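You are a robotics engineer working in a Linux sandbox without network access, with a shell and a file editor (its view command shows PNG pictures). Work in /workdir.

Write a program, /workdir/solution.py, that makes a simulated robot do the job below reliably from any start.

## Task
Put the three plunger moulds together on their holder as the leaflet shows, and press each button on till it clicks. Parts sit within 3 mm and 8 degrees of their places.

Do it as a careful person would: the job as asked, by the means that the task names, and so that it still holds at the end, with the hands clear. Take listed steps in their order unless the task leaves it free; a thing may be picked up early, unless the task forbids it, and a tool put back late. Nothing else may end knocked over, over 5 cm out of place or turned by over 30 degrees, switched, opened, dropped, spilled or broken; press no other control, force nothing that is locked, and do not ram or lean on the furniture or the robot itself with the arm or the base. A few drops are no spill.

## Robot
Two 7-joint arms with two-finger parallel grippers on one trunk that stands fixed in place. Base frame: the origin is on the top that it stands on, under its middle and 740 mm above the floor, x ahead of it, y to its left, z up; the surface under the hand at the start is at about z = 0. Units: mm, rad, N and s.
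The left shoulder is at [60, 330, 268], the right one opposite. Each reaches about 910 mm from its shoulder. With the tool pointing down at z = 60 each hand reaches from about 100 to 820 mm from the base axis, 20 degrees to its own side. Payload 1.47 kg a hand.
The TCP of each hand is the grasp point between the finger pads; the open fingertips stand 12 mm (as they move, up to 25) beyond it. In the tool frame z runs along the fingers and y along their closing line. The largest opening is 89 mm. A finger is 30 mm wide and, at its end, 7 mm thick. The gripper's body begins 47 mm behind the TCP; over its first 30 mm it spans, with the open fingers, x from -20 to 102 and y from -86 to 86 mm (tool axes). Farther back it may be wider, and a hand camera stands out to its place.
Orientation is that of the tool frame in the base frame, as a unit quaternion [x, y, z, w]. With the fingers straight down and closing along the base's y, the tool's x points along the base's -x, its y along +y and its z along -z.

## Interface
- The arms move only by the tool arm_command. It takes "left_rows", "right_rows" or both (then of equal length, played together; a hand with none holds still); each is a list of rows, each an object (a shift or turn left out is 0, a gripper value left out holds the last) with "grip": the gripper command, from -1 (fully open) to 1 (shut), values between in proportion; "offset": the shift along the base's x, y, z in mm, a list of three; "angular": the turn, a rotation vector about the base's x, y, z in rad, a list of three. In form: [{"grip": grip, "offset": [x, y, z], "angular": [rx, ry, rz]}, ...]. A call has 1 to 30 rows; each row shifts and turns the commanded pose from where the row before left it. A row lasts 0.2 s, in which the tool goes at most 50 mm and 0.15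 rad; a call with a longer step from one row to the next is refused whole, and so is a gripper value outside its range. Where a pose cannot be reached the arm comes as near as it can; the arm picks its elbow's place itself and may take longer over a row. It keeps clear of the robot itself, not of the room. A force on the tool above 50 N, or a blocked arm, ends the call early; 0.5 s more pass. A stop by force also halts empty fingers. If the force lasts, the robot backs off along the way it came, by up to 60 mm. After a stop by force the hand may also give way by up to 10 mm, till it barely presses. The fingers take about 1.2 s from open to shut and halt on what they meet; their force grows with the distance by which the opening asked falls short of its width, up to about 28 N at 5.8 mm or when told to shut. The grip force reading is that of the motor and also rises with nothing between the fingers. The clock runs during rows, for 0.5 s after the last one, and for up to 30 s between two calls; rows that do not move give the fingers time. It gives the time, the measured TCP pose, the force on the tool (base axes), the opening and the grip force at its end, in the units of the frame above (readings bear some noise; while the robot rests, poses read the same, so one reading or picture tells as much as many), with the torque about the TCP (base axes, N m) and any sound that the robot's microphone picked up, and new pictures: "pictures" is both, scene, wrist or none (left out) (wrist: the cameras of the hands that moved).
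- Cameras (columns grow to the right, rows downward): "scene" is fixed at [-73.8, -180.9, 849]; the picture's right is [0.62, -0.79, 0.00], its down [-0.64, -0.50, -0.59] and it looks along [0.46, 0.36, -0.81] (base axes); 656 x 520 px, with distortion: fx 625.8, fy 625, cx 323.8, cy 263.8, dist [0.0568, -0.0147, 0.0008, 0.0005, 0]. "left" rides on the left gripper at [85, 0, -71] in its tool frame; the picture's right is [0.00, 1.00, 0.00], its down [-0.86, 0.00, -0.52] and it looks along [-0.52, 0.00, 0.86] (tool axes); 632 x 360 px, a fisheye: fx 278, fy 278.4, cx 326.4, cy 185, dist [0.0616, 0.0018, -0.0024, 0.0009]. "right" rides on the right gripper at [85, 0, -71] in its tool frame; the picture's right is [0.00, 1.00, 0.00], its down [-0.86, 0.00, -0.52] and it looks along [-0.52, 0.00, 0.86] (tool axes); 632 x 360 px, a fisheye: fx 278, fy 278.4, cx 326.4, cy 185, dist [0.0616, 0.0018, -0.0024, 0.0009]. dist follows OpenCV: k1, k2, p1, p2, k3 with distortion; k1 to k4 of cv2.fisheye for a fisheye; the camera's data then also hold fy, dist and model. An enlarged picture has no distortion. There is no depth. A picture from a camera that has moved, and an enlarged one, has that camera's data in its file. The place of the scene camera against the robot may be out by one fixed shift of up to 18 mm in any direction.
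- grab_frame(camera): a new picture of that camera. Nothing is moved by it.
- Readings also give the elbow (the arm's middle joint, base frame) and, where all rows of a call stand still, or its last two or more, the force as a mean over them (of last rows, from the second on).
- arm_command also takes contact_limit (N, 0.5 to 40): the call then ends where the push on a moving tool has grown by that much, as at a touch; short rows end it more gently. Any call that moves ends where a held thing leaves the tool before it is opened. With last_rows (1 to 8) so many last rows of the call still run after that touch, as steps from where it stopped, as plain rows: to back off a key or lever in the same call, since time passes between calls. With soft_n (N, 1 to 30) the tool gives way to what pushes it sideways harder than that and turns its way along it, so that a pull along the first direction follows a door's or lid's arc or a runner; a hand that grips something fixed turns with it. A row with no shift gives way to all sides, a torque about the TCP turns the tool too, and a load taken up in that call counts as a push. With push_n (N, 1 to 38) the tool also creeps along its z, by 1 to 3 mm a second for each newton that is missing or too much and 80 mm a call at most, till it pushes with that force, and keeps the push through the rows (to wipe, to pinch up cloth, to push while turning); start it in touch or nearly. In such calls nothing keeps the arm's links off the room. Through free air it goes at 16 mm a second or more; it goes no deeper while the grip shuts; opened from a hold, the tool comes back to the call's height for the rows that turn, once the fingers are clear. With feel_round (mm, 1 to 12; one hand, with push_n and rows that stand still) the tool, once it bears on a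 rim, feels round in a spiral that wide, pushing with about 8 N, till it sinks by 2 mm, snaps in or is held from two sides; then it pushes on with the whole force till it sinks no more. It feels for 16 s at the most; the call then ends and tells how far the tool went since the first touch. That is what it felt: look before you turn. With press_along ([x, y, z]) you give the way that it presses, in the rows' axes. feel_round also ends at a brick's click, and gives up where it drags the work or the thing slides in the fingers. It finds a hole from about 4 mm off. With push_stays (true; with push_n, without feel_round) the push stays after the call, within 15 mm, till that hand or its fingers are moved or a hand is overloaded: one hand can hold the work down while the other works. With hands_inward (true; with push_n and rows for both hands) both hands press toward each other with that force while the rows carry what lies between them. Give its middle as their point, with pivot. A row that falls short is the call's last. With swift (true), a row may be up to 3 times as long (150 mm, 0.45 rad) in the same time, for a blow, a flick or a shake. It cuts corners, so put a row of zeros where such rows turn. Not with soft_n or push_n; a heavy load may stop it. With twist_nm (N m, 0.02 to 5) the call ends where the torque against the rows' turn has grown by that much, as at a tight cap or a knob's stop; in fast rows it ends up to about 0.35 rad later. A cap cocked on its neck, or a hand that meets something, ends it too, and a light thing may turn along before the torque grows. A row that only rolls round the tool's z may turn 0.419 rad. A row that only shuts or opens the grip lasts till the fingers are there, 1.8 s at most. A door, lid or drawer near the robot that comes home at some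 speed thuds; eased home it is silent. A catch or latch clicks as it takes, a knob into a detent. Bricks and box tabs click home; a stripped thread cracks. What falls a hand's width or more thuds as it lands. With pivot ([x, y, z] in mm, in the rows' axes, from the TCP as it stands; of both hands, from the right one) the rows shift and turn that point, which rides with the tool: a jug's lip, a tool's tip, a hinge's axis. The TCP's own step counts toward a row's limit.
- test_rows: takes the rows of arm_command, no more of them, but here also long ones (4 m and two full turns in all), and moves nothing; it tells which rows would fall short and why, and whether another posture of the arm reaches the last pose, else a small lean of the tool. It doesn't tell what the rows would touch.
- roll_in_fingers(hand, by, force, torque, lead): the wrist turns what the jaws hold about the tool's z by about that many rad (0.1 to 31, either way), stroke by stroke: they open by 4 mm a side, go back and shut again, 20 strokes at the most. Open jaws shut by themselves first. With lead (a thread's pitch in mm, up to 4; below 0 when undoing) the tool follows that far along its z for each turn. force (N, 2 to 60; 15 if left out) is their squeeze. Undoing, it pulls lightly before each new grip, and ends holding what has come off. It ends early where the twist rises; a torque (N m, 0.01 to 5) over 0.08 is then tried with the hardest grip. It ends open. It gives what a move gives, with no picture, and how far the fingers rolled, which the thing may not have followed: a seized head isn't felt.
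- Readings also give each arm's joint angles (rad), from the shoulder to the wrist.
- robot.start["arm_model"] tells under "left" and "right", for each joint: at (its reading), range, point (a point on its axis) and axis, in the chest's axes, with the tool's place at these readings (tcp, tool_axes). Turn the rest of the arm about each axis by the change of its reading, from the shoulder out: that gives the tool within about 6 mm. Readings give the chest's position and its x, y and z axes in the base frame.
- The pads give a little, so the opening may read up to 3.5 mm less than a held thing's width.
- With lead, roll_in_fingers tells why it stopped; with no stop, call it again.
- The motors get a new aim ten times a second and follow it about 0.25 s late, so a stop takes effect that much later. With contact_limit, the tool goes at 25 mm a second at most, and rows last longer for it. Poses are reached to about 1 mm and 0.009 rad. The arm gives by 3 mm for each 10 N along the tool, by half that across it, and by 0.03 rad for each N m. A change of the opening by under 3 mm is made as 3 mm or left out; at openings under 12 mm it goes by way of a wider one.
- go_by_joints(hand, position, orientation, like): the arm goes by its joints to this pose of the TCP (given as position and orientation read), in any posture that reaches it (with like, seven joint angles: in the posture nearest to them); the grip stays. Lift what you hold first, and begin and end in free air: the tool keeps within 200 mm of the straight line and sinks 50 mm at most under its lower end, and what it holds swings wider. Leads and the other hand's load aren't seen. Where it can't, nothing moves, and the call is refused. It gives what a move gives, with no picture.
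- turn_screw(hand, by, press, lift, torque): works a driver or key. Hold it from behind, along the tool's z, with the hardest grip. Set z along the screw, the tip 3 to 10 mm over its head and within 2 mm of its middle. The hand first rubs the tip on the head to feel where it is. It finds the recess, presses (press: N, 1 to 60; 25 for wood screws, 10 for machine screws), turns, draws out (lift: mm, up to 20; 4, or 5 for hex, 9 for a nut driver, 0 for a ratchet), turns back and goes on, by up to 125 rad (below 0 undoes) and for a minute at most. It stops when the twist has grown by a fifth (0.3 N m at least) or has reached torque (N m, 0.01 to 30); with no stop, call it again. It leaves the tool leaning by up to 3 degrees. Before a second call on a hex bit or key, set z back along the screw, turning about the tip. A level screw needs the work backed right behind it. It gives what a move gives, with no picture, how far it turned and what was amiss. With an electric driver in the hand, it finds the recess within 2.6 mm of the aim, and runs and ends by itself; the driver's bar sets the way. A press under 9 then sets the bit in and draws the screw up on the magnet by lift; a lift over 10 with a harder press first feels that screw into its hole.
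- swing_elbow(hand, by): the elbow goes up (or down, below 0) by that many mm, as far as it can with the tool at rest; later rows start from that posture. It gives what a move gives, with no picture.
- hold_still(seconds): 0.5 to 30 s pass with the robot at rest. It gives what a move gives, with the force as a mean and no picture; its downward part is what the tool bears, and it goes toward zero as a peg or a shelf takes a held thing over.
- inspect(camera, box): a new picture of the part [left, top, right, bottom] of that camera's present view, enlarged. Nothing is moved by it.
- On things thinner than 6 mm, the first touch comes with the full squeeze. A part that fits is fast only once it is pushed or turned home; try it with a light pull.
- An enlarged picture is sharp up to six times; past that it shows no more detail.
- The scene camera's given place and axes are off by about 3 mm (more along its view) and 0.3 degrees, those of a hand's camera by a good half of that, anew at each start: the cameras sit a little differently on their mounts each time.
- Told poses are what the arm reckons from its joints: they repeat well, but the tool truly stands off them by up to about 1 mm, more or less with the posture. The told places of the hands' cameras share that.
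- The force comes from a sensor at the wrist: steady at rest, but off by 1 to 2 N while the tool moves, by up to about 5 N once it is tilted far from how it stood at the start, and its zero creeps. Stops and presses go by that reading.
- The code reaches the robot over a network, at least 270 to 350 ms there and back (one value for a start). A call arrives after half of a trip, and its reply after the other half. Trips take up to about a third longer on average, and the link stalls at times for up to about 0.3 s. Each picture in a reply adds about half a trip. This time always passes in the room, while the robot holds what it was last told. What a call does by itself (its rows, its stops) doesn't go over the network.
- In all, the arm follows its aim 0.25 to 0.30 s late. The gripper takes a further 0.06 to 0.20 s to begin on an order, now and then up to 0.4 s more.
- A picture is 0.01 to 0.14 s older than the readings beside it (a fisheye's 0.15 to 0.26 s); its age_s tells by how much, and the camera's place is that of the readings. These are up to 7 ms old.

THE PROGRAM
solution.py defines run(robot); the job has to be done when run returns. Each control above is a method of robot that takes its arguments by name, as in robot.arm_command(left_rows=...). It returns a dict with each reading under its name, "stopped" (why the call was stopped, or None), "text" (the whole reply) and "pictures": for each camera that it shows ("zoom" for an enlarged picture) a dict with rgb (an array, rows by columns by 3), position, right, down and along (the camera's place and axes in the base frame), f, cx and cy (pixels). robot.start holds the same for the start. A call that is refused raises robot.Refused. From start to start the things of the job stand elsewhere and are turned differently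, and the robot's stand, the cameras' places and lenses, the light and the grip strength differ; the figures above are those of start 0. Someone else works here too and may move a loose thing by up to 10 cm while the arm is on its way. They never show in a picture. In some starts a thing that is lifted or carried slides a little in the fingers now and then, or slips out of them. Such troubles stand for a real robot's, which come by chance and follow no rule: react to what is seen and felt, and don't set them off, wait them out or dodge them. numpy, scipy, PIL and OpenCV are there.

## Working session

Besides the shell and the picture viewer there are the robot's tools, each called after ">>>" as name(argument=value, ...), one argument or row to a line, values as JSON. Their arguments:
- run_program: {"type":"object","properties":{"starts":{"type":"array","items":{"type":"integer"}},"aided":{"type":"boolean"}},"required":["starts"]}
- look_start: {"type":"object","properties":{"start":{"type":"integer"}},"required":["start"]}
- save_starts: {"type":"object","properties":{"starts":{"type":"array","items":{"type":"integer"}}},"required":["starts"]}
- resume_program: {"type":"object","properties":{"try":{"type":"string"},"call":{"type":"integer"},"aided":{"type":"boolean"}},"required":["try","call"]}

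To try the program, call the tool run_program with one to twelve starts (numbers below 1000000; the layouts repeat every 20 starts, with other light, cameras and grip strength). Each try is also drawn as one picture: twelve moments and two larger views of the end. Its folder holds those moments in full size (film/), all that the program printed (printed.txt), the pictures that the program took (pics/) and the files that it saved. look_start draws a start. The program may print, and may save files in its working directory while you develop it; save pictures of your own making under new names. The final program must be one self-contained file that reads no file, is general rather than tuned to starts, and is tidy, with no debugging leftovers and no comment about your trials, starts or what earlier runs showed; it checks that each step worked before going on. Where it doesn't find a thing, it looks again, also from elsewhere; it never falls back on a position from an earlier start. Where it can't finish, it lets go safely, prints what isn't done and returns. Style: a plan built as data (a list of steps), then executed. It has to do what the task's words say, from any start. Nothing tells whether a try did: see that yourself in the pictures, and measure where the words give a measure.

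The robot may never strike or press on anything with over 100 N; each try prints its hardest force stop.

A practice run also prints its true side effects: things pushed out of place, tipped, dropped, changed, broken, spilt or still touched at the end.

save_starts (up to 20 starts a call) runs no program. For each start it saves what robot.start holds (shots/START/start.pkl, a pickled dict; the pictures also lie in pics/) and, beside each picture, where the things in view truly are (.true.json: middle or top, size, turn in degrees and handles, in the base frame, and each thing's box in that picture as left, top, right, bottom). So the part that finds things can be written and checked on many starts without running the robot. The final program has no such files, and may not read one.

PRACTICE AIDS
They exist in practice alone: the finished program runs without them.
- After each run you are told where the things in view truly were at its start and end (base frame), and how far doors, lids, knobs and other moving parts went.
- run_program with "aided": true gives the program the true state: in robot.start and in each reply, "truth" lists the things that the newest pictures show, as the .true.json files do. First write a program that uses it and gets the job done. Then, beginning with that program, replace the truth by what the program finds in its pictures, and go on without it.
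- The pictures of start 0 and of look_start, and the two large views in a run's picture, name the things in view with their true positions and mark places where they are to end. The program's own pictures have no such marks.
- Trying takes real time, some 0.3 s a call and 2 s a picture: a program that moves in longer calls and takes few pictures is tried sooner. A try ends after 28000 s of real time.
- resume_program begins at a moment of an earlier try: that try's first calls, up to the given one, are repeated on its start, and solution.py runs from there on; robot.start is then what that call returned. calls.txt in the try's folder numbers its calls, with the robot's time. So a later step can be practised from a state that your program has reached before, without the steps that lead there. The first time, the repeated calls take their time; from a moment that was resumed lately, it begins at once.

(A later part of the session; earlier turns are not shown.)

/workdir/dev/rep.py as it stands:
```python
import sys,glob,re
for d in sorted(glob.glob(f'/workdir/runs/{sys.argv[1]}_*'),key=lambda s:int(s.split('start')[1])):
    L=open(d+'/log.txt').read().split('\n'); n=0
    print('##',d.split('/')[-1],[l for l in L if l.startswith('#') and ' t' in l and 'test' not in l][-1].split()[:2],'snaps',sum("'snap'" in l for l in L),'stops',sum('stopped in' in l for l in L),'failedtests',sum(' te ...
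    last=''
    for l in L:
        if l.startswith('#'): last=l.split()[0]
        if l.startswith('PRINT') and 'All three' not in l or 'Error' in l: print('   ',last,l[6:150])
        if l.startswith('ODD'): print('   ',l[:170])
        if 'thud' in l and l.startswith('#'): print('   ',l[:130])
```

>>> run_program(
  starts=[69,74,77,78,79,80,81,82,84,85,87,88],
  aided=true,
)

```text
start 69: the program ran to its end; ended at 407 s after 259 calls; force stops 0; side effects: none; picture: runs/018_start69/film.png
truly, at the start (base frame, mm): round stamp middle [249.0, 268.0, 32.0], turned -92.0 degrees; round mould cup middle [242.0, -81.0, 15.0], turned -141.0 degrees; mould spring middle [363.0, 110.0, 10.0], turned -14.0 degrees; square stamp middle [190.0, 36.0, 32.0], turned 141.0 degrees; square mould cup middle [324.0, -135.0, 15.0], turned 155.0 degrees; mould spring middle [159.0, 93.0, 10.0], turned 71.0 degrees; hexagon stamp middle [369.0, 208.0, 32.0], turned -49.0 degrees; hexagon mould cup middle [378.0, -67.0, 15.0], turned -90.0 degrees; mould spring middle [404.0, 150.0, 10.0], turned 90.0 degrees; mould button middle [385.0, -193.0, 8.0], turned 8.0 degrees; mould button middle [237.0, -157.0, 8.0], turned 132.0 degrees; mould button middle [367.0, 61.0, 8.0], turned 44.0 degrees; leaflet middle [572.0, 90.0, 133.0], turned -90.0 degrees; press barrel middle [383.0, -290.0, 44.0], turned -90.0 degrees; press die middle [293.0, -240.0, 4.0], turned -90.0 degrees; press die middle [208.0, -240.0, 4.0], turned -90.0 degrees
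truly, at the end (base frame, mm): round stamp middle [293.0, 167.0, 42.0], turned -97.0 degrees; round mould cup middle [293.0, 166.0, 30.0], turned -146.0 degrees; mould spring middle [293.0, 165.0, 55.0], turned -8.0 degrees; square stamp middle [294.0, 90.0, 42.0], turned -180.0 degrees; square mould cup middle [293.0, 90.0, 30.0], turned 180.0 degrees; mould spring middle [293.0, 89.0, 55.0], turned 31.0 degrees; hexagon stamp middle [293.0, 14.0, 42.0], turned -30.0 degrees; hexagon mould cup middle [293.0, 13.0, 30.0], turned -90.0 degrees; mould spring middle [293.0, 12.0, 55.0], turned 96.0 degrees; mould button middle [293.0, 14.0, 74.0], turned 0.0 degrees; mould button middle [294.0, 90.0, 74.0], turned 132.0 degrees; mould button middle [293.0, 167.0, 74.0], turned 38.0 degrees; leaflet middle [572.0, -440.0, 133.0], turned -90.0 degrees; press piston middle [288.0, -555.0, 35.0], turned -90.0 degrees; press barrel middle [383.0, -290.0, 44.0], turned -90.0 degrees; press die middle [293.0, -315.0, 4.0], turned -90.0 degrees

start 74: the program ran to its end; ended at 464 s after 309 calls; force stops 0; side effects: none; picture: runs/018_start74/film.png
truly, at the start (base frame, mm): round stamp middle [121.0, 115.0, 32.0], turned 161.0 degrees; round mould cup middle [469.0, 26.0, 15.0], turned -95.0 degrees; mould spring middle [201.0, 192.0, 10.0], turned -22.0 degrees; square stamp middle [407.0, 312.0, 32.0], turned 146.0 degrees; square mould cup middle [272.0, -118.0, 15.0], turned -14.0 degrees; mould spring middle [69.0, 210.0, 10.0], turned -87.0 degrees; hexagon stamp middle [237.0, 366.0, 32.0], turned -110.0 degrees; hexagon mould cup middle [250.0, 153.0, 15.0], turned -91.0 degrees; mould spring middle [431.0, 212.0, 10.0], turned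 -113.0 degrees; mould button middle [246.0, 281.0, 8.0], turned -120.0 degrees; mould button middle [214.0, 31.0, 8.0], turned 111.0 degrees; mould button middle [482.0, 80.0, 8.0], turned 97.0 degrees; leaflet middle [624.0, 113.0, 133.0], turned -91.0 degrees; press die middle [343.0, -240.0, 4.0], turned -90.0 degrees; press barrel middle [433.0, -290.0, 44.0], turned -90.0 degrees; press die middle [258.0, -240.0, 4.0], turned -90.0 degrees
truly, at the end (base frame, mm): round stamp middle [344.0, 166.0, 42.0], turned 161.0 degrees; round mould cup middle [344.0, 166.0, 30.0], turned -63.0 degrees; mould spring middle [343.0, 13.0, 55.0], turned -31.0 degrees; square stamp middle [344.0, 91.0, 42.0], turned -180.0 degrees; square mould cup middle [344.0, 90.0, 30.0], turned 0.0 degrees; mould spring middle [345.0, 90.0, 55.0], turned 12.0 degrees; hexagon stamp middle [342.0, 14.0, 42.0], turned -90.0 degrees; hexagon mould cup middle [342.0, 13.0, 30.0], turned -90.0 degrees; mould spring middle [345.0, 166.0, 55.0], turned -110.0 degrees; mould button middle [344.0, 166.0, 74.0], turned -120.0 degrees; mould button middle [344.0, 91.0, 74.0], turned 101.0 degrees; mould button middle [342.0, 14.0, 74.0], turned 124.0 degrees; leaflet middle [622.0, -440.0, 133.0], turned -90.0 degrees; press piston middle [338.0, -555.0, 35.0], turned -90.0 degrees; press barrel middle [433.0, -290.0, 44.0], turned -90.0 degrees; press die middle [343.0, -315.0, 4.0], turned -90.0 degrees

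start 77: the program ran to its end; ended at 415 s after 262 calls; force stops 0; side effects: none; picture: runs/018_start77/film.png
truly, at the start (base frame, mm): round stamp middle [249.0, 173.0, 32.0], turned -14.0 degrees; round mould cup middle [448.0, -44.0, 15.0], turned 64.0 degrees; mould spring middle [476.0, 266.0, 10.0], turned -174.0 degrees; square stamp middle [303.0, 215.0, 32.0], turned -20.0 degrees; square mould cup middle [218.0, -168.0, 15.0], turned -9.0 degrees; mould spring middle [296.0, 305.0, 10.0], turned -33.0 degrees; hexagon stamp middle [167.0, 75.0, 32.0], turned -53.0 degrees; hexagon mould cup middle [414.0, -213.0, 15.0], turned 94.0 degrees; mould spring middle [345.0, 315.0, 10.0], turned -101.0 degrees; mould button middle [475.0, -159.0, 8.0], turned 120.0 degrees; mould button middle [275.0, -75.0, 8.0], turned -29.0 degrees; mould button middle [389.0, 196.0, 8.0], turned -147.0 degrees; leaflet middle [622.0, 40.0, 133.0], turned -90.0 degrees; press die middle [343.0, -290.0, 4.0], turned -90.0 degrees; press barrel middle [433.0, -340.0, 44.0], turned -90.0 degrees; press die middle [258.0, -290.0, 4.0], turned -90.0 degrees
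truly, at the end (base frame, mm): round stamp middle [343.0, 117.0, 42.0], turned 23.0 degrees; round mould cup middle [343.0, 116.0, 30.0], turned 57.0 degrees; mould spring middle [344.0, 117.0, 55.0], turned -175.0 degrees; square stamp middle [343.0, 39.0, 42.0], turned 0.0 degrees; square mould cup middle [342.0, 39.0, 30.0], turned 0.0 degrees; mould spring middle [343.0, -36.0, 55.0], turned -41.0 degrees; hexagon stamp middle [343.0, -37.0, 42.0], turned -30.0 degrees; hexagon mould cup middle [343.0, -37.0, 30.0], turned 30.0 degrees; mould spring middle [342.0, 40.0, 55.0], turned -101.0 degrees; mould button middle [343.0, 117.0, 74.0], turned 143.0 degrees; mould button middle [343.0, -37.0, 74.0], turned 9.0 degrees; mould button middle [343.0, 39.0, 74.0], turned -148.0 degrees; leaflet middle [622.0, -490.0, 133.0], turned -90.0 degrees; press piston middle [338.0, -605.0, 35.0], turned -90.0 degrees; press barrel middle [433.0, -340.0, 44.0], turned -90.0 degrees; press die middle [343.0, -365.0, 4.0], turned -90.0 degrees

start 78: the program ran to its end; ended at 433 s after 304 calls; force stops 0; side effects: none; picture: runs/018_start78/film.png
truly, at the start (base frame, mm): round stamp middle [422.0, 32.0, 32.0], turned -71.0 degrees; round mould cup middle [406.0, 159.0, 15.0], turned 8.0 degrees; mould spring middle [202.0, 157.0, 10.0], turned -15.0 degrees; square stamp middle [372.0, 296.0, 32.0], turned 54.0 degrees; square mould cup middle [423.0, -84.0, 15.0], turned -37.0 degrees; mould spring middle [443.0, 79.0, 10.0], turned -147.0 degrees; hexagon stamp middle [184.0, 284.0, 32.0], turned 135.0 degrees; hexagon mould cup middle [349.0, -169.0, 15.0], turned -90.0 degrees; mould spring middle [432.0, -168.0, 10.0], turned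 -40.0 degrees; mould button middle [308.0, -69.0, 8.0], turned 46.0 degrees; mould button middle [455.0, 122.0, 8.0], turned -4.0 degrees; mould button middle [467.0, 197.0, 8.0], turned 49.0 degrees; leaflet middle [611.0, 32.0, 133.0], turned -93.0 degrees; press barrel middle [433.0, -290.0, 44.0], turned -90.0 degrees; press die middle [343.0, -240.0, 4.0], turned -90.0 degrees
truly, at the end (base frame, mm): round stamp middle [344.0, 166.0, 42.0], turned -71.0 degrees; round mould cup middle [343.0, 166.0, 30.0], turned -37.0 degrees; mould spring middle [344.0, 166.0, 55.0], turned -16.0 degrees; square stamp middle [342.0, 90.0, 42.0], turned 90.0 degrees; square mould cup middle [343.0, 90.0, 30.0], turned 0.0 degrees; mould spring middle [343.0, 91.0, 55.0], turned -154.0 degrees; hexagon stamp middle [344.0, 14.0, 42.0], turned 30.0 degrees; hexagon mould cup middle [344.0, 14.0, 30.0], turned -89.0 degrees; mould spring middle [344.0, 15.0, 55.0], turned -22.0 degrees; mould button middle [344.0, 14.0, 74.0], turned 43.0 degrees; mould button middle [344.0, 166.0, 74.0], turned 12.0 degrees; mould button middle [342.0, 90.0, 74.0], turned 53.0 degrees; leaflet middle [622.0, -440.0, 133.0], turned -90.0 degrees; press piston middle [338.0, -555.0, 35.0], turned -90.0 degrees; press barrel middle [433.0, -290.0, 44.0], turned -90.0 degrees; press die middle [343.0, -315.0, 4.0], turned -90.0 degrees

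start 79: the program ran to its end; ended at 464 s after 295 calls; force stops 0; side effects: none; picture: runs/018_start79/film.png
truly, at the start (base frame, mm): round stamp middle [455.0, 77.0, 32.0], turned -152.0 degrees; round mould cup middle [445.0, 171.0, 15.0], turned -155.0 degrees; mould spring middle [477.0, 22.0, 10.0], turned -148.0 degrees; square stamp middle [108.0, 159.0, 32.0], turned 118.0 degrees; square mould cup middle [217.0, 18.0, 15.0], turned 71.0 degrees; mould spring middle [318.0, 257.0, 10.0], turned 32.0 degrees; hexagon stamp middle [376.0, 249.0, 32.0], turned 31.0 degrees; hexagon mould cup middle [183.0, -151.0, 15.0], turned 95.0 degrees; mould spring middle [423.0, -7.0, 10.0], turned 82.0 degrees; mould button middle [209.0, 112.0, 8.0], turned -115.0 degrees; mould button middle [434.0, 264.0, 8.0], turned -149.0 degrees; mould button middle [365.0, 378.0, 8.0], turned 172.0 degrees; leaflet middle [622.0, 90.0, 133.0], turned -90.0 degrees; press barrel middle [433.0, -290.0, 44.0], turned -90.0 degrees; press die middle [343.0, -240.0, 4.0], turned -90.0 degrees; press die middle [258.0, -240.0, 4.0], turned -90.0 degrees
truly, at the end (base frame, mm): round mould cup middle [343.0, 165.0, 30.0], turned -156.0 degrees; mould spring middle [342.0, 90.0, 55.0], turned -104.0 degrees; square stamp middle [343.0, 90.0, 42.0], turned 90.0 degrees; square mould cup middle [342.0, 90.0, 30.0], turned 90.0 degrees; mould spring middle [343.0, 167.0, 55.0], turned 55.0 degrees; hexagon stamp middle [343.0, 14.0, 42.0], turned 30.0 degrees; hexagon mould cup middle [343.0, 14.0, 30.0], turned 90.0 degrees; mould spring middle [343.0, 15.0, 55.0], turned 84.0 degrees; mould button middle [343.0, 14.0, 74.0], turned -135.0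 degrees; mould button middle [344.0, 166.0, 74.0], turned -149.0 degrees; mould button middle [343.0, 90.0, 74.0], turned 177.0 degrees; leaflet middle [622.0, -440.0, 133.0], turned -90.0 degrees; press piston middle [338.0, -555.0, 35.0], turned -90.0 degrees; press barrel middle [433.0, -290.0, 44.0], turned -90.0 degrees; press die middle [343.0, -315.0, 4.0], turned -90.0 degrees; press ring middle [253.0, -315.0, 11.0], turned -60.0 degrees

start 80: the program ran to its end; ended at 458 s after 298 calls; force stops 0; side effects: none; picture: runs/018_start80/film.png
truly, at the start (base frame, mm): round stamp middle [340.0, 365.0, 32.0], turned -35.0 degrees; round mould cup middle [431.0, 3.0, 15.0], turned 162.0 degrees; mould spring middle [69.0, 226.0, 10.0], turned -170.0 degrees; square stamp middle [459.0, 303.0, 32.0], turned -176.0 degrees; square mould cup middle [234.0, 36.0, 15.0], turned -37.0 degrees; mould spring middle [287.0, 143.0, 10.0], turned -127.0 degrees; hexagon stamp middle [159.0, 63.0, 32.0], turned 14.0 degrees; hexagon mould cup middle [413.0, 204.0, 15.0], turned 88.0 degrees; mould button middle [435.0, 103.0, 8.0], turned -148.0 degrees; mould button middle [263.0, 193.0, 8.0], turned -81.0 degrees; mould button middle [316.0, -27.0, 8.0], turned -133.0 degrees; leaflet middle [622.0, 140.0, 133.0], turned -90.0 degrees; press barrel middle [433.0, -240.0, 44.0], turned -90.0 degrees; press die middle [343.0, -190.0, 4.0], turned -90.0 degrees; press die middle [258.0, -190.0, 4.0], turned -90.0 degrees; press die middle [343.0, -265.0, 4.0], turned -90.0 degrees
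truly, at the end (base frame, mm): round stamp middle [343.0, 216.0, 42.0], turned -28.0 degrees; round mould cup middle [344.0, 217.0, 30.0], turned 169.0 degrees; mould spring middle [344.0, 217.0, 55.0], turned -168.0 degrees; square stamp middle [344.0, 140.0, 42.0], turned -180.0 degrees; square mould cup middle [344.0, 140.0, 30.0], turned -90.0 degrees; mould spring middle [343.0, 64.0, 55.0], turned -101.0 degrees; hexagon mould cup middle [343.0, 64.0, 30.0], turned 29.0 degrees; mould spring middle [344.0, 139.0, 55.0], turned 7.0 degrees; mould button middle [343.0, 216.0, 74.0], turned -140.0 degrees; mould button middle [343.0, 65.0, 74.0], turned -50.0 degrees; mould button middle [344.0, 140.0, 74.0], turned -137.0 degrees; leaflet middle [622.0, -390.0, 133.0], turned -90.0 degrees; press piston middle [338.0, -505.0, 35.0], turned -90.0 degrees; press barrel middle [433.0, -240.0, 44.0], turned -90.0 degrees; press die middle [343.0, -265.0, 4.0], turned -90.0 degrees; press ring middle [253.0, -265.0, 11.0], turned -60.0 degrees

start 81: the program ran to its end; ended at 945 s after 567 calls; force stops 0; side effects: none; picture: runs/018_start81/film.png
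truly, at the start (base frame, mm): round stamp middle [411.0, 297.0, 32.0], turned 0.0 degrees; round mould cup middle [75.0, 56.0, 15.0], turned 10.0 degrees; mould spring middle [436.0, 16.0, 10.0], turned -1.0 degrees; square stamp middle [96.0, 228.0, 32.0], turned 161.0 degrees; square mould cup middle [158.0, 133.0, 15.0], turned -52.0 degrees; mould spring middle [446.0, -122.0, 10.0], turned -154.0 degrees; hexagon stamp middle [435.0, 226.0, 32.0], turned -96.0 degrees; hexagon mould cup middle [496.0, -55.0, 15.0], turned -25.0 degrees; mould spring middle [205.0, 74.0, 10.0], turned -149.0 degrees; mould button middle [419.0, 393.0, 8.0], turned -31.0 degrees; mould button middle [404.0, 112.0, 8.0], turned -91.0 degrees; mould button middle [241.0, 124.0, 8.0], turned 70.0 degrees; leaflet middle [603.0, 211.0, 133.0], turned -91.0 degrees; press die middle [343.0, -190.0, 4.0], turned -90.0 degrees; press barrel middle [433.0, -240.0, 44.0], turned -90.0 degrees; press die middle [258.0, -190.0, 4.0], turned -90.0 degrees
truly, at the end (base frame, mm): round stamp middle [343.0, 217.0, 42.0], turned 8.0 degrees; round mould cup middle [344.0, 216.0, 30.0], turned 18.0 degrees; mould spring middle [344.0, 216.0, 55.0], turned 3.0 degrees; square stamp middle [343.0, 141.0, 42.0], turned -180.0 degrees; square mould cup middle [343.0, 140.0, 30.0], turned 0.0 degrees; mould spring middle [343.0, 140.0, 55.0], turned -176.0 degrees; hexagon stamp middle [344.0, 64.0, 42.0], turned -90.0 degrees; hexagon mould cup middle [344.0, 65.0, 30.0], turned -30.0 degrees; mould spring middle [344.0, 65.0, 55.0], turned 137.0 degrees; mould button middle [343.0, 217.0, 74.0], turned -38.0 degrees; mould button middle [343.0, 141.0, 74.0], turned -79.0 degrees; mould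 button middle [344.0, 64.0, 74.0], turned 72.0 degrees; leaflet middle [622.0, -390.0, 133.0], turned -90.0 degrees; press piston middle [338.0, -505.0, 35.0], turned -90.0 degrees; press barrel middle [433.0, -240.0, 44.0], turned -90.0 degrees; press die middle [343.0, -265.0, 4.0], turned -90.0 degrees

start 82: the program ran to its end; ended at 423 s after 285 calls; force stops 0; side effects: none; picture: runs/018_start82/film.png
truly, at the start (base frame, mm): round stamp middle [410.0, 32.0, 32.0], turned 78.0 degrees; round mould cup middle [261.0, -102.0, 15.0], turned 163.0 degrees; mould spring middle [182.0, 116.0, 10.0], turned 5.0 degrees; square stamp middle [439.0, 98.0, 32.0], turned 84.0 degrees; square mould cup middle [234.0, 87.0, 15.0], turned 110.0 degrees; mould spring middle [334.0, 223.0, 10.0], turned -122.0 degrees; hexagon stamp middle [281.0, 240.0, 32.0], turned -158.0 degrees; hexagon mould cup middle [220.0, -40.0, 15.0], turned -83.0 degrees; mould spring middle [340.0, 262.0, 10.0], turned -71.0 degrees; mould button middle [393.0, 181.0, 8.0], turned 59.0 degrees; mould button middle [470.0, -47.0, 8.0], turned 70.0 degrees; mould button middle [484.0, -242.0, 8.0], turned 124.0 degrees; leaflet middle [624.0, 31.0, 133.0], turned -90.0 degrees; press barrel middle [433.0, -340.0, 44.0], turned -90.0 degrees; press die middle [343.0, -290.0, 4.0], turned -90.0 degrees; press die middle [258.0, -290.0, 4.0], turned -90.0 degrees
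truly, at the end (base frame, mm): round mould cup middle [343.0, 116.0, 30.0], turned 172.0 degrees; mould spring middle [342.0, 116.0, 55.0], turned 64.0 degrees; square stamp middle [344.0, 39.0, 42.0], turned 90.0 degrees; square mould cup middle [343.0, 39.0, 30.0], turned 90.0 degrees; mould spring middle [343.0, -36.0, 55.0], turned -147.0 degrees; hexagon stamp middle [343.0, -36.0, 42.0], turned -149.0 degrees; hexagon mould cup middle [342.0, -37.0, 30.0], turned -90.0 degrees; mould spring middle [343.0, 40.0, 55.0], turned -73.0 degrees; mould button middle [343.0, -36.0, 74.0], turned 68.0 degrees; mould button middle [344.0, 39.0, 74.0], turned 84.0 degrees; mould button middle [343.0, 116.0, 74.0], turned 117.0 degrees; leaflet middle [622.0, -490.0, 133.0], turned -90.0 degrees; press piston middle [338.0, -605.0, 35.0], turned -90.0 degrees; press barrel middle [433.0, -340.0, 44.0], turned -90.0 degrees; press die middle [343.0, -365.0, 4.0], turned -90.0 degrees; press ring middle [253.0, -365.0, 11.0], turned -60.0 degrees

start 84: the program ran to its end; ended at 463 s after 301 calls; force stops 0; side effects: none; picture: runs/018_start84/film.png
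truly, at the start (base frame, mm): round stamp middle [172.0, 42.0, 32.0], turned -52.0 degrees; round mould cup middle [356.0, -129.0, 15.0], turned 115.0 degrees; mould spring middle [424.0, 74.0, 10.0], turned 176.0 degrees; square stamp middle [295.0, 259.0, 32.0], turned -96.0 degrees; square mould cup middle [153.0, -200.0, 15.0], turned 72.0 degrees; mould spring middle [146.0, 104.0, 10.0], turned -9.0 degrees; hexagon stamp middle [109.0, 46.0, 32.0], turned 117.0 degrees; hexagon mould cup middle [215.0, 158.0, 15.0], turned -153.0 degrees; mould spring middle [144.0, -25.0, 10.0], turned 44.0 degrees; mould button middle [434.0, 116.0, 8.0], turned 128.0 degrees; mould button middle [374.0, 22.0, 8.0], turned -141.0 degrees; mould button middle [155.0, -123.0, 8.0], turned -157.0 degrees; leaflet middle [572.0, 40.0, 133.0], turned -90.0 degrees; press barrel middle [383.0, -340.0, 44.0], turned -90.0 degrees
truly, at the end (base frame, mm): round stamp middle [293.0, 116.0, 42.0], turned -51.0 degrees; round mould cup middle [293.0, 115.0, 30.0], turned 132.0 degrees; mould spring middle [293.0, -35.0, 55.0], turned 169.0 degrees; square stamp middle [293.0, 41.0, 42.0], turned -90.0 degrees; square mould cup middle [294.0, 41.0, 30.0], turned -180.0 degrees; mould spring middle [294.0, 42.0, 55.0], turned -29.0 degrees; hexagon stamp middle [293.0, -35.0, 42.0], turned 90.0 degrees; hexagon mould cup middle [293.0, -35.0, 30.0], turned -90.0 degrees; mould spring middle [293.0, 115.0, 55.0], turned 43.0 degrees; mould button middle [293.0, 116.0, 74.0], turned 160.0 degrees; mould button middle [293.0, 41.0, 74.0], turned -132.0 degrees; mould button middle [293.0, -35.0, 74.0], turned -155.0 degrees; leaflet middle [572.0, -490.0, 133.0], turned -90.0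 degrees; press piston middle [288.0, -605.0, 35.0], turned -90.0 degrees; press barrel middle [383.0, -340.0, 44.0], turned -90.0 degrees; press die middle [293.0, -365.0, 4.0], turned -90.0 degrees

start 85: the program ran to its end; ended at 807 s after 493 calls; force stops 0; side effects: pm button on the floor; picture: runs/018_start85/film.png
truly, at the start (base frame, mm): round stamp middle [421.0, 129.0, 32.0], turned -99.0 degrees; round mould cup middle [250.0, 107.0, 15.0], turned 65.0 degrees; mould spring middle [425.0, -63.0, 10.0], turned -88.0 degrees; square stamp middle [400.0, 233.0, 32.0], turned -65.0 degrees; square mould cup middle [147.0, 79.0, 15.0], turned 58.0 degrees; mould spring middle [473.0, 147.0, 10.0], turned -103.0 degrees; hexagon stamp middle [180.0, 266.0, 32.0], turned 146.0 degrees; hexagon mould cup middle [218.0, -95.0, 15.0], turned -56.0 degrees; mould spring middle [320.0, 296.0, 10.0], turned 120.0 degrees; mould button middle [394.0, -142.0, 8.0], turned -94.0 degrees; mould button middle [407.0, -17.0, 8.0], turned -30.0 degrees; mould button middle [271.0, -9.0, 8.0], turned -108.0 degrees; leaflet middle [615.0, 36.0, 133.0], turned -90.0 degrees; press die middle [343.0, -290.0, 4.0], turned -90.0 degrees; press barrel middle [433.0, -340.0, 44.0], turned -90.0 degrees; press die middle [258.0, -290.0, 4.0], turned -90.0 degrees
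truly, at the end (base frame, mm): round mould cup middle [343.0, 117.0, 30.0], turned 58.0 degrees; mould spring middle [342.0, 41.0, 55.0], turned -92.0 degrees; square mould cup middle [342.0, 41.0, 30.0], turned 0.0 degrees; mould spring middle [342.0, -37.0, 55.0], turned -58.0 degrees; hexagon stamp middle [342.0, -36.0, 42.0], turned 150.0 degrees; hexagon mould cup middle [343.0, -35.0, 30.0], turned -30.0 degrees; mould spring middle [343.0, 117.0, 55.0], turned 111.0 degrees; mould button middle [342.0, 116.0, 74.0], turned -103.0 degrees; mould button middle [342.0, 41.0, 74.0], turned -64.0 degrees; leaflet middle [622.0, -490.0, 133.0], turned -90.0 degrees; press piston middle [338.0, -605.0, 35.0], turned -90.0 degrees; press barrel middle [433.0, -340.0, 44.0], turned -90.0 degrees; press die middle [343.0, -365.0, 4.0], turned -90.0 degrees; press ring middle [253.0, -365.0, 11.0], turned -60.0 degrees; press die middle [343.0, -290.0, 4.0], turned -90.0 degrees
Not done: put a button on the hexagon mould; press the hexag

start 87: the program ran to its end; ended at 560 s after 344 calls; force stops 0; side effects: none; picture: runs/018_start87/film.png
truly, at the start (base frame, mm): round stamp middle [328.0, 253.0, 32.0], turned -12.0 degrees; round mould cup middle [262.0, 138.0, 15.0], turned -135.0 degrees; mould spring middle [270.0, 194.0, 10.0], turned 164.0 degrees; square stamp middle [417.0, 94.0, 32.0], turned -7.0 degrees; square mould cup middle [244.0, -142.0, 15.0], turned -76.0 degrees; mould spring middle [199.0, 245.0, 10.0], turned -49.0 degrees; hexagon stamp middle [246.0, 18.0, 32.0], turned -100.0 degrees; hexagon mould cup middle [435.0, -9.0, 15.0], turned -150.0 degrees; mould spring middle [430.0, 324.0, 10.0],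 turned 33.0 degrees; mould button middle [397.0, -276.0, 8.0], turned -43.0 degrees; mould button middle [177.0, 151.0, 8.0], turned 26.0 degrees; mould button middle [93.0, -149.0, 8.0], turned 12.0 degrees; leaflet middle [618.0, -44.0, 133.0], turned -90.0 degrees; press barrel middle [433.0, -340.0, 44.0], turned -90.0 degrees; press die middle [343.0, -290.0, 4.0], turned -90.0 degrees; press die middle [258.0, -290.0, 4.0], turned -90.0 degrees
truly, at the end (base frame, mm): round stamp middle [344.0, 116.0, 42.0], turned -3.0 degrees; round mould cup middle [344.0, 116.0, 30.0], turned -127.0 degrees; mould spring middle [343.0, -37.0, 55.0], turned 163.0 degrees; square stamp middle [344.0, 40.0, 42.0], turned 0.0 degrees; square mould cup middle [343.0, 39.0, 30.0], turned -90.0 degrees; mould spring middle [343.0, 39.0, 55.0], turned -47.0 degrees; hexagon stamp middle [343.0, -37.0, 42.0], turned -90.0 degrees; hexagon mould cup middle [343.0, -37.0, 30.0], turned -150.0 degrees; mould spring middle [344.0, 116.0, 55.0], turned 32.0 degrees; mould button middle [344.0, 116.0, 74.0], turned 40.0 degrees; mould button middle [343.0, -37.0, 74.0], turned 19.0 degrees; mould button middle [344.0, 40.0, 74.0], turned 11.0 degrees; leaflet middle [622.0, -490.0, 133.0], turned -90.0 degrees; press piston middle [338.0, -605.0, 35.0], turned -90.0 degrees; press barrel middle [433.0, -340.0, 44.0], turned -90.0 degrees; press die middle [343.0, -365.0, 4.0], turned -90.0 degrees

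start 88: the program ran to its end; ended at 588 s after 368 calls; force stops 0; side effects: none; picture: runs/018_start88/film.png
truly, at the start (base frame, mm): round stamp middle [456.0, 304.0, 32.0], turned -97.0 degrees; round mould cup middle [282.0, 165.0, 15.0], turned -76.0 degrees; mould spring middle [339.0, 539.0, 10.0], turned 147.0 degrees; square stamp middle [145.0, 573.0, 32.0], turned 66.0 degrees; square mould cup middle [118.0, 196.0, 15.0], turned 108.0 degrees; mould spring middle [293.0, 488.0, 10.0], turned 160.0 degrees; hexagon stamp middle [458.0, 416.0, 32.0], turned -149.0 degrees; hexagon mould cup middle [200.0, 469.0, 15.0], turned -66.0 degrees; mould spring middle [201.0, 384.0, 10.0], turned 24.0 degrees; mould button middle [472.0, 193.0, 8.0], turned -110.0 degrees; mould button middle [228.0, 227.0, 8.0], turned -10.0 degrees; mould button middle [156.0, 104.0, 8.0], turned -139.0 degrees; press barrel middle [433.0, -40.0, 44.0], turned -90.0 degrees; press die middle [343.0, 10.0, 4.0], turned -90.0 degrees; press die middle [258.0, 10.0, 4.0], turned -90.0 degrees; press die middle [343.0, -65.0, 4.0], turned -90.0 degrees
truly, at the end (base frame, mm): round stamp middle [343.0, 416.0, 42.0], turned -79.0 degrees; round mould cup middle [342.0, 416.0, 30.0], turned -58.0 degrees; mould spring middle [342.0, 416.0, 55.0], turned 155.0 degrees; square stamp middle [342.0, 340.0, 42.0], turned 90.0 degrees; square mould cup middle [342.0, 340.0, 30.0], turned 180.0 degrees; mould spring middle [342.0, 264.0, 55.0], turned 156.0 degrees; hexagon stamp middle [342.0, 264.0, 42.0], turned -150.0 degrees; hexagon mould cup middle [342.0, 264.0, 30.0], turned -150.0 degrees; mould spring middle [342.0, 341.0, 55.0], turned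 73.0 degrees; mould button middle [342.0, 264.0, 74.0], turned -63.0 degrees; mould button middle [342.0, 340.0, 74.0], turned -23.0 degrees; mould button middle [343.0, 416.0, 74.0], turned -93.0 degrees; leaflet middle [622.0, -190.0, 133.0], turned -90.0 degrees; press piston middle [338.0, -305.0, 35.0], turned -90.0 degrees; press barrel middle [433.0, -40.0, 44.0], turned -90.0 degrees; leaflet middle [613.0, 370.0, 133.0], turned -89.0 degrees
```

```bash
cd /workdir; python dev/rep.py 018 | cut -c1-230
```

```text
## 018_start69 ['#259', 't407'] snaps 3 stops 4 failedtests 0 surveys 1
## 018_start74 ['#309', 't464'] snaps 3 stops 1 failedtests 40 surveys 1
## 018_start77 ['#262', 't415'] snaps 3 stops 1 failedtests 0 surveys 1
## 018_start78 ['#304', 't432'] snaps 3 stops 1 failedtests 40 surveys 1
## 018_start79 ['#295', 't464'] snaps 3 stops 2 failedtests 0 surveys 2
    #244 To put a button on the hexagon mould: the button has moved.
## 018_start80 ['#298', 't458'] snaps 3 stops 0 failedtests 6 surveys 2
    #180 To put a spring on the square mould: the spring does not sit right.
## 018_start81 ['#567', 't945'] snaps 3 stops 2 failedtests 15 surveys 9
    #154 To put a spring on the round mould: the spring slipped out of the fingers.
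    ODD {'name': 'mould spring', 'centre': [280.0, -35.0, 7.0], 'size': [14.0, 14.0, 20.0], 'yaw': 166.0, 'tilt': 90, 'foot_top_z': [-2.0, 16.0]}
    #227 To put a spring on the hexagon mould: the spring has moved.
    #267 To put a spring on the hexagon mould: the spring has moved.
    #297 To put a spring on the hexagon mould: there is no spring where one was seen.
    #336 To put a spring on the hexagon mould: the spring has moved.
    #376 To put a spring on the hexagon mould: the spring has moved.
    #407 To put a spring on the hexagon mould: there is no spring where one was seen.
    #452 To put a spring on the hexagon mould: the spring had to be set down anew first.
    ODD {'name': 'mould spring', 'centre': [443.0, 229.0, 10.0], 'size': [14.0, 14.0, 20.0], 'yaw': 142.0, 'tilt': 180, 'foot_top_z': [0.0, 20.0]}
## 018_start82 ['#285', 't423'] snaps 3 stops 0 failedtests 0 surveys 2
    #232 To put a button on the square mould: the button does not sit right.
## 018_start84 ['#301', 't463'] snaps 3 stops 0 failedtests 6 surveys 2
    #87 To put the round cup over its stamp: the round cup has moved.
## 018_start85 ['#493', 't807'] snaps 2 stops 2 failedtests 0 surveys 10
    #205 To put a button on the round mould: the button lies badly in the fingers.
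    #212 t359 soar<look_around<survey l [410.2 359.6 229.1] F [-0.5 -1.1 -0.2] w 88.8 0.1 E [  0 271 552]  {'heard': 'thud, thud'} hea
    ODD {'name': 'mould button', 'centre': [303.0, 252.0, -732.0], 'size': [24.0, 24.0, 16.0], 'yaw': 23.0, 'tilt': 180, 'foot_top_z': [-740.0, -724.0]}
    #280 To put a button on the hexagon mould: no button is to be seen.
    #307 To put a button on the hexagon mould: no button is to be seen.
    #333 To put a button on the hexagon mould: no button is to be seen.
    #360 To put a button on the hexagon mould: no button is to be seen.
    #386 To put a button on the hexagon mould: no button is to be seen.
    #412 To put a button on the hexagon mould: no button is to be seen.
    #438 To put a button on the hexagon mould: no button is to be seen.
    #464 To put a button on the hexagon mould: no button is to be seen.
    #493 Not done: put a button on the hexagon mould; press the hexagon mould's button till it clicks.
## 018_start87 ['#344', 't560'] snaps 3 stops 3 failedtests 4 surveys 3
    #110 To put the square cup over its stamp: the square cup slipped out of the fingers.
    #182 To put a spring on the round mould: the spring has moved.
## 018_start88 ['#368', 't588'] snaps 3 stops 2 failedtests 60 surveys 2
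    #174 To put a spring on the round mould: the spring has moved.
```

```bash
cd /workdir; awk '/^#19[0-9] /,/^#214 /' runs/018_start85/log.txt | cut -c1-250; cat dev/show.py
```

```text
#190 t321 insert<mount<run l [341.4 -35.9 110. ] F [-0.4 -0.5 -0.4] w 14.4 28.0 E [155 294 548]   
#191 t324 insert<mount<run l [342.1 -36.5  75.4] F [-0.4 -0.9  0.2] w 14.4 28.0 E [186 291 535] stopped in row 9 (left hand): the force on the tool changed by as much as was asked; the commanded pose now lies on the row's line, as far along as the to
#192 t326 set_jaws<release<mount l [342.  -36.4  75.3] F [-0.6 -0.8 -0.2] w 26.4 0.0 E [186 291 535]   
#193 t327 rise<release<mount l [342.1 -35.8 125.7] F [-0.7 -0.6 -0.4] w 26.4 0.1 E [143 296 552]   
   fit048 check_place spring [342.1 -37.6  45.   73.5   2.1] moved [ -0.8  -0.4   1.3 -16.4] s0.51 err [-0.1 -0.9  0. ] yaw 11.5 mould spring
   fit048 check_place spring [342.1 -37.3  45.1 163.9   2.4] moved [ -0.8  -0.1   1.3 -16. ] s0.53 err [-0.1 -0.6  0. ] yaw 11.9 mould spring
   fit048 check_place spring [341.8 -38.2  44.9 -89.8   1.3] moved [-1.1 -1.1  1.2  0.3] s0.50 err [-0.3 -1.5 -0.1] yaw -1.8 mould spring
   fit048 check_place spring [341.9 -37.7  45.   -2.8   2.2] moved [-1.  -0.5  1.3 -2.7] s0.50 err [-0.2 -1.  -0. ] yaw -4.8 mould spring
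== button [407.5 -17.5   5.7]
#195 test ok
   grasp left price 0.8 w 23.7 (yaw -180 pitch 0) (yaw -172 pitch -0)  cpu 25
#196 t333 follow<fetch<mount l [407.5 -16.8 124.3] F [-0.6 -1.  -0.2] w 39.2 0.0 E [167 283 541]   
   fit049 examine  button [408.2 -17.9   0.8   0.    0. ] s1.00 err [ 1.2 -0.9  0.7] mould button
== button [408.2 -17.9   8.7]
#198 test ok
   grasp left price 0.5 w 23.7 (yaw -180 pitch 0) (yaw -172 pitch -0)  cpu 25
#199 t336 follow<fetch<mount l [407.3 -16.8 124.3] F [-0.6 -0.8 -0.1] w 39.2 0.1 E [167 283 541]   
#200 t337 follow<pick<fetch l [407.5 -17.1  53.1] F [-0.5 -1.1 -0.1] w 39.2 0.1 E [210 273 519]   
#201 t339 follow<pick<fetch l [408.1 -17.4  29.9] F [-0.6 -0.5 -0.2] w 39.2 0.0 E [223 267 508]   
   fit050 pick button [407.5 -17.9  -0.3   0.    0. ] moved [-0.6  0.  -1.1  0. ] s1.16 err [ 0.5 -0.9 -0.4] yaw 0.0 mould button
#203 t341 set_jaws<pick<fetch l [408.  -17.4  30.1] F [-0.5 -0.7 -0.1] w 24.0 27.9 E [223 267 508]   
#204 t345 follow<carry<insert l [343.  115.6 118. ] F [-0.8 -0.8 -0.4] w 6.1 26.6 E [ 26 300 561]   
#205 t346 carry<insert<mount l [343.  115.5 109.2] F [-0.3 -0.9 -0.4] w 6.1 26.7 E [ 33 299 562]   
   fit051 sight_held button [347.2 116.4  68.8   8.    0.1] moved [  4.6   1.2 -10.   -0. ] s0.21 err [  7.2   0.4 -65.2] yaw 5.0 mould button
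   fit051 sight_held button [342.1 116.1  55.    8.    9.2] moved [ -0.5   1.  -23.7   0. ] s0.05 err [  3.3   0.3 -79.1] yaw 5.0 mould button
   fit051 sight_held button [373.9 118.6  80.    8.   15. ] moved [31.3  3.4  1.3  0. ] s0.53 err [ 35.9   2.9 -54.3] yaw 5.0 mould button
PRINT To put a button on the round mould: the button lies badly in the fingers.
#207 test ok
#208 t351 follow<carry<set_aside l [404.4 270.8  39.1] F [-0.6 -0.9  0.1] w 6.1 26.1 E [114 321 561]   
#209 t352 carry<set_aside<let_go l [404.6 270.8  31.5] F [-0.8 -0.8  0.1] w 6.1 26.5 E [122 322 558]   
#210 t354 set_jaws<release<let_go l [404.3 270.8  31.2] F [-0.9 -0.9  0.1] w 17.9 0.0 E [122 322 558]   
#211 t356 rise<release<let_go l [404.  270.6 124.2] F [-0.8 -0.8 -0.3] w 17.9 0.1 E [ 34 305 564]   
#212 t359 soar<look_around<survey l [410.2 359.6 229.1] F [-0.5 -1.1 -0.2] w 88.8 0.1 E [  0 271 552]  {'heard': 'thud, thud'} heard: thud, thud
ODD {'name': 'mould button', 'centre': [303.0, 252.0, -732.0], 'size': [24.0, 24.0, 16.0], 'yaw': 23.0, 'tilt': 180, 'foot_top_z': [-740.0, -724.0]}
#214 t362 soar<look_around<survey l [329.8 179.9 229.4] F [-0.9 -0.8 -0.2] w 88.8 0.1 E [-91 252 513]   
from lib import *
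ims=[];raw='-r' in sys.argv
for a in sys.argv[1:]:
    if a=='-r': continue
    if 'start' in a: R=rundir(a);continue
    d=loadfit(f'{R}/fit{int(a):03d}.pkl');im=(255*(d['cam']['rgb']/255.)**.75).astype(np.uint8)
    if not raw: im=draw(d['view'],[(d['shape'],d['pose'])],im,r=1)
    cv2.putText(im,a+' '+d['who'].split('<')[0],(5,25),0,.9,(255,255,0),2);ims.append(im)
mont(ims,'/workdir/pics/a.png',min(4,len(ims)),.7)
```

```bash
cd /workdir/dev; python show.py 018_start85 -r 50 51; ls ../runs/018_start85 ../runs/018_start85/pics | head -30
```

```text
../runs/018_start85:
calls.txt
film
film.png
fit001.pkl
fit002.pkl
fit003.pkl
fit004.pkl
fit005.pkl
fit006.pkl
fit007.pkl
fit008.pkl
fit009.pkl
fit010.pkl
fit011.pkl
fit012.pkl
fit013.pkl
fit014.pkl
fit015.pkl
fit016.pkl
fit017.pkl
fit018.pkl
fit019.pkl
fit020.pkl
fit021.pkl
fit022.pkl
fit023.pkl
fit024.pkl
fit025.pkl
fit026.pkl
```

View /workdir/pics/a.png

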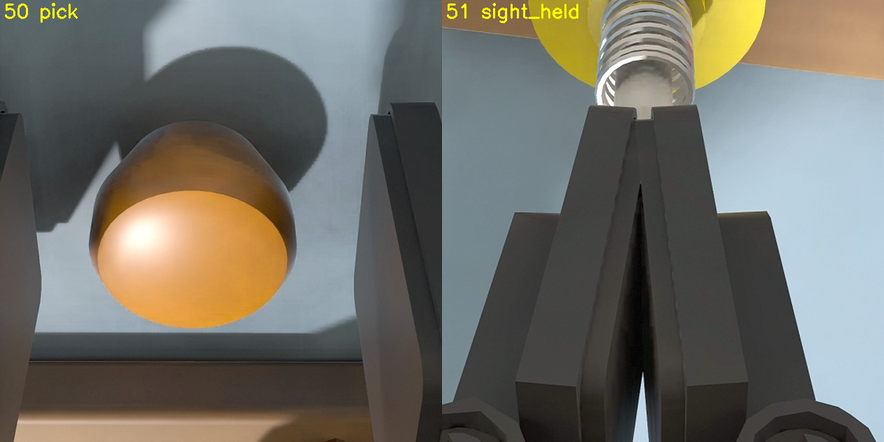

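```bash
cd /workdir; grep -B4 -A6 'left the tool' runs/01[1358]*/log.txt | grep -v fit0 | cut -c6-260 | sed 's/log.txt//' | head -80; sed -n '203,206p' runs/018_start85/calls.txt | cut -c1-400
```

```text
013_start52/-#78 t132 pick<fetch<mount l [241.3   7.7  64.7] F [-0.1 -0.3 -0.3] w 53.5 0.0   
013_start52/-#79 t134 pick<fetch<mount l [240.9   8.   31.2] F [ 0.  -0.1 -0.3] w 53.5 0.1   
013_start52/-#81 t136 set_jaws<pick<fetch l [241.    8.1  31.3] F [ 0.  -0.2 -0.2] w 36.4 28.3   
013_start52/:#82 t138 carry<place<mount l [249.2  17.  115.4] F [-0.2 -0.4 -0.4] w 0.0 21.7 stopped in row 5 (left hand): the held thing left the tool; the commanded pose is now the measured one  
013_start52/-PRINT To put the round cup over its stamp: the round cup slipped out of the fingers.
013_start52/-#83 t140 set_jaws<recover<carry_out l [249.4  17.1 115.5] F [-0.1 -0.3 -0.3] w 16.1 0.0   
013_start52/-#84 t141 rise<recover<carry_out l [248.7  17.1 199.9] F [ 0.4 -0.3 -0.4] w 16.1 0.1   
013_start52/-#85 t145 park<engage<survey l [330.  571.1 300.6] F [ 0.2  0.1 -0.2] w 16.1 0.0   
013_start52/-#86 t150 survey<recover<carry_out r [ 401.9 -100.8  229.8] F [-0.1  0.   0.1] w 88.9 0.1   
013_start52/-#88 t152 survey<recover<carry_out r [321.6  79.8 229.9] F [ 0.1  0.1 -0.3] w 88.9 0.0   

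015_start59/-#146 t241 pick<fetch<mount l [475.7  22.8  56.7] F [0.  0.2 0.1] w 29.1 0.0   
015_start59/-#147 t243 pick<fetch<mount l [475.5  22.4  31.4] F [-0.3  0.1 -0.1] w 29.1 0.1   
015_start59/-#149 t246 set_jaws<pick<fetch l [475.6  22.5  31.4] F [-0.2  0.2 -0.3] w 14.3 27.5   
015_start59/:#150 t248 carry<place<mount l [354.2  83.9 115. ] F [ 0.2  0.2 -0.3] w 0.0 21.3 stopped in row 10 (left hand): the held thing left the tool; the commanded pose is now the measured one  
015_start59/-PRINT To put a spring on the square mould: the spring slipped out of the fingers.
015_start59/-#151 t250 set_jaws<recover<carry_out l [354.4  84.3 115. ] F [-0.1  0.3 -0.1] w 16.1 0.0   
015_start59/-#152 t251 rise<recover<carry_out l [353.8  83.8 199.9] F [-0.1 -0.1  0. ] w 16.1 0.1   
015_start59/-#153 t257 park<engage<survey l [328.3 609.4 320.1] F [-0.2  0.4 -0.3] w 16.1 0.1   
015_start59/-#154 t259 survey<recover<carry_out r [ 400.1 -101.1  229.4] F [ 0.2  0.  -0.4] w 88.9 0.1   
015_start59/-ODD {'name': 'mould spring', 'centre': [408.0, 9.0, 7.0], 'size': [14.0, 14.0, 20.0], 'yaw': -125.0, 'tilt': 90, 'foot_top_z': [-3.0, 17.0]}

018_start81/-#150 t273 follow<pick<fetch l [203.8  71.8  57.5] F [-0.2 -0.1  0.1] w 29.5 0.1 E [314 483 297]   
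018_start81/-#151 t275 follow<pick<fetch l [204.1  71.7  31.2] F [0.  0.2 0.2] w 29.5 0.1 E [314 482 294]   
018_start81/-#153 t278 set_jaws<pick<fetch l [204.   71.7  31.4] F [0.  0.1 0.1] w 14.0 27.8 E [314 482 294]   
018_start81/:#154 t281 follow<carry<insert l [325.4 184.4 121.7] F [ 0.  -0.1  0. ] w 0.0 23.0 E [216 583 274] stopped in row 13 (left hand): the held thing left the tool; the commanded pose is now the measured one  
018_start81/-PRINT To put a spring on the round mould: the spring slipped out of the fingers.
018_start81/-#155 t283 set_jaws<release<let_go l [325.4 184.4 121.7] F [-0.1  0.   0.1] w 12.0 0.0 E [215 583 274]   
018_start81/-#156 t284 rise<release<let_go l [325.4 184.5 124.7] F [-0.1  0.2  0. ] w 12.0 0.0 E [217 583 276]   
018_start81/-#157 t290 soar<look_around<survey l [409.7 461.2 230. ] F [ 0.1  0.1 -0.1] w 88.8 0.1 E [  8 584 414]   
018_start81/-ODD {'name': 'mould spring', 'centre': [280.0, -35.0, 7.0], 'size': [14.0, 14.0, 20.0], 'yaw': 166.0, 'tilt': 90, 'foot_top_z': [-2.0, 16.0]}
018_start81/-#159 t294 soar<look_around<survey l [329.8 281.4 230.1] F [-0.1  0.3  0. ] w 88.8 0.1 E [ 24 574 434]   

018_start87/-#106 t174 follow<pick<fetch l [ 243.2 -142.    63.7] F [0.2 0.4 0.6] w 53.1 0.0 E [223 230 496]   
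018_start87/-#107 t176 follow<pick<fetch l [ 243.3 -141.6   31.7] F [0.2 0.6 0.9] w 53.1 0.0 E [236 220 481]   
018_start87/-#109 t179 set_jaws<pick<fetch l [ 243.3 -141.6   31.7] F [0.2 0.5 1.1] w 37.3 25.0 E [236 220 481]   
018_start87/:#110 t181 follow<carry<insert l [ 277.9 -101.1  121.1] F [-0.1  0.6  0.9] w 0.0 18.7 E [196 278 526] stopped in row 8 (left hand): the held thing left the tool; the commanded pose is now the measured one  
018_start87/-PRINT To put the square cup over its stamp: the square cup slipped out of the fingers.
018_start87/-#111 t183 set_jaws<release<let_go l [ 278.  -101.1  121.1] F [0.  0.4 1.1] w 12.0 0.1 E [197 278 526]   
018_start87/-#112 t184 rise<release<let_go l [ 278.1 -101.2  125.2] F [-0.1  0.3  0.8] w 12.0 0.0 E [194 279 529]   
018_start87/-#113 t190 soar<look_around<survey l [409.6 359.3 230. ] F [0.  0.5 0.7] w 88.8 0.0 E [  3 482 517]   
018_start87/-#115 t193 soar<look_around<survey l [329.7 178.1 230.3] F [0.  0.1 0.5] w 88.8 0.0 E [ 22 469 527]   
018_start87/-#117 t196 soar<look_around<survey l [409.7   9.8 229.7] F [0.1 0.6 0.5] w 88.8 0.0 E [100 289 560]   
203 341.3 s arm_command
204 344.6 s arm_command
205 346.2 s arm_command
206 346.5 s inspect
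```

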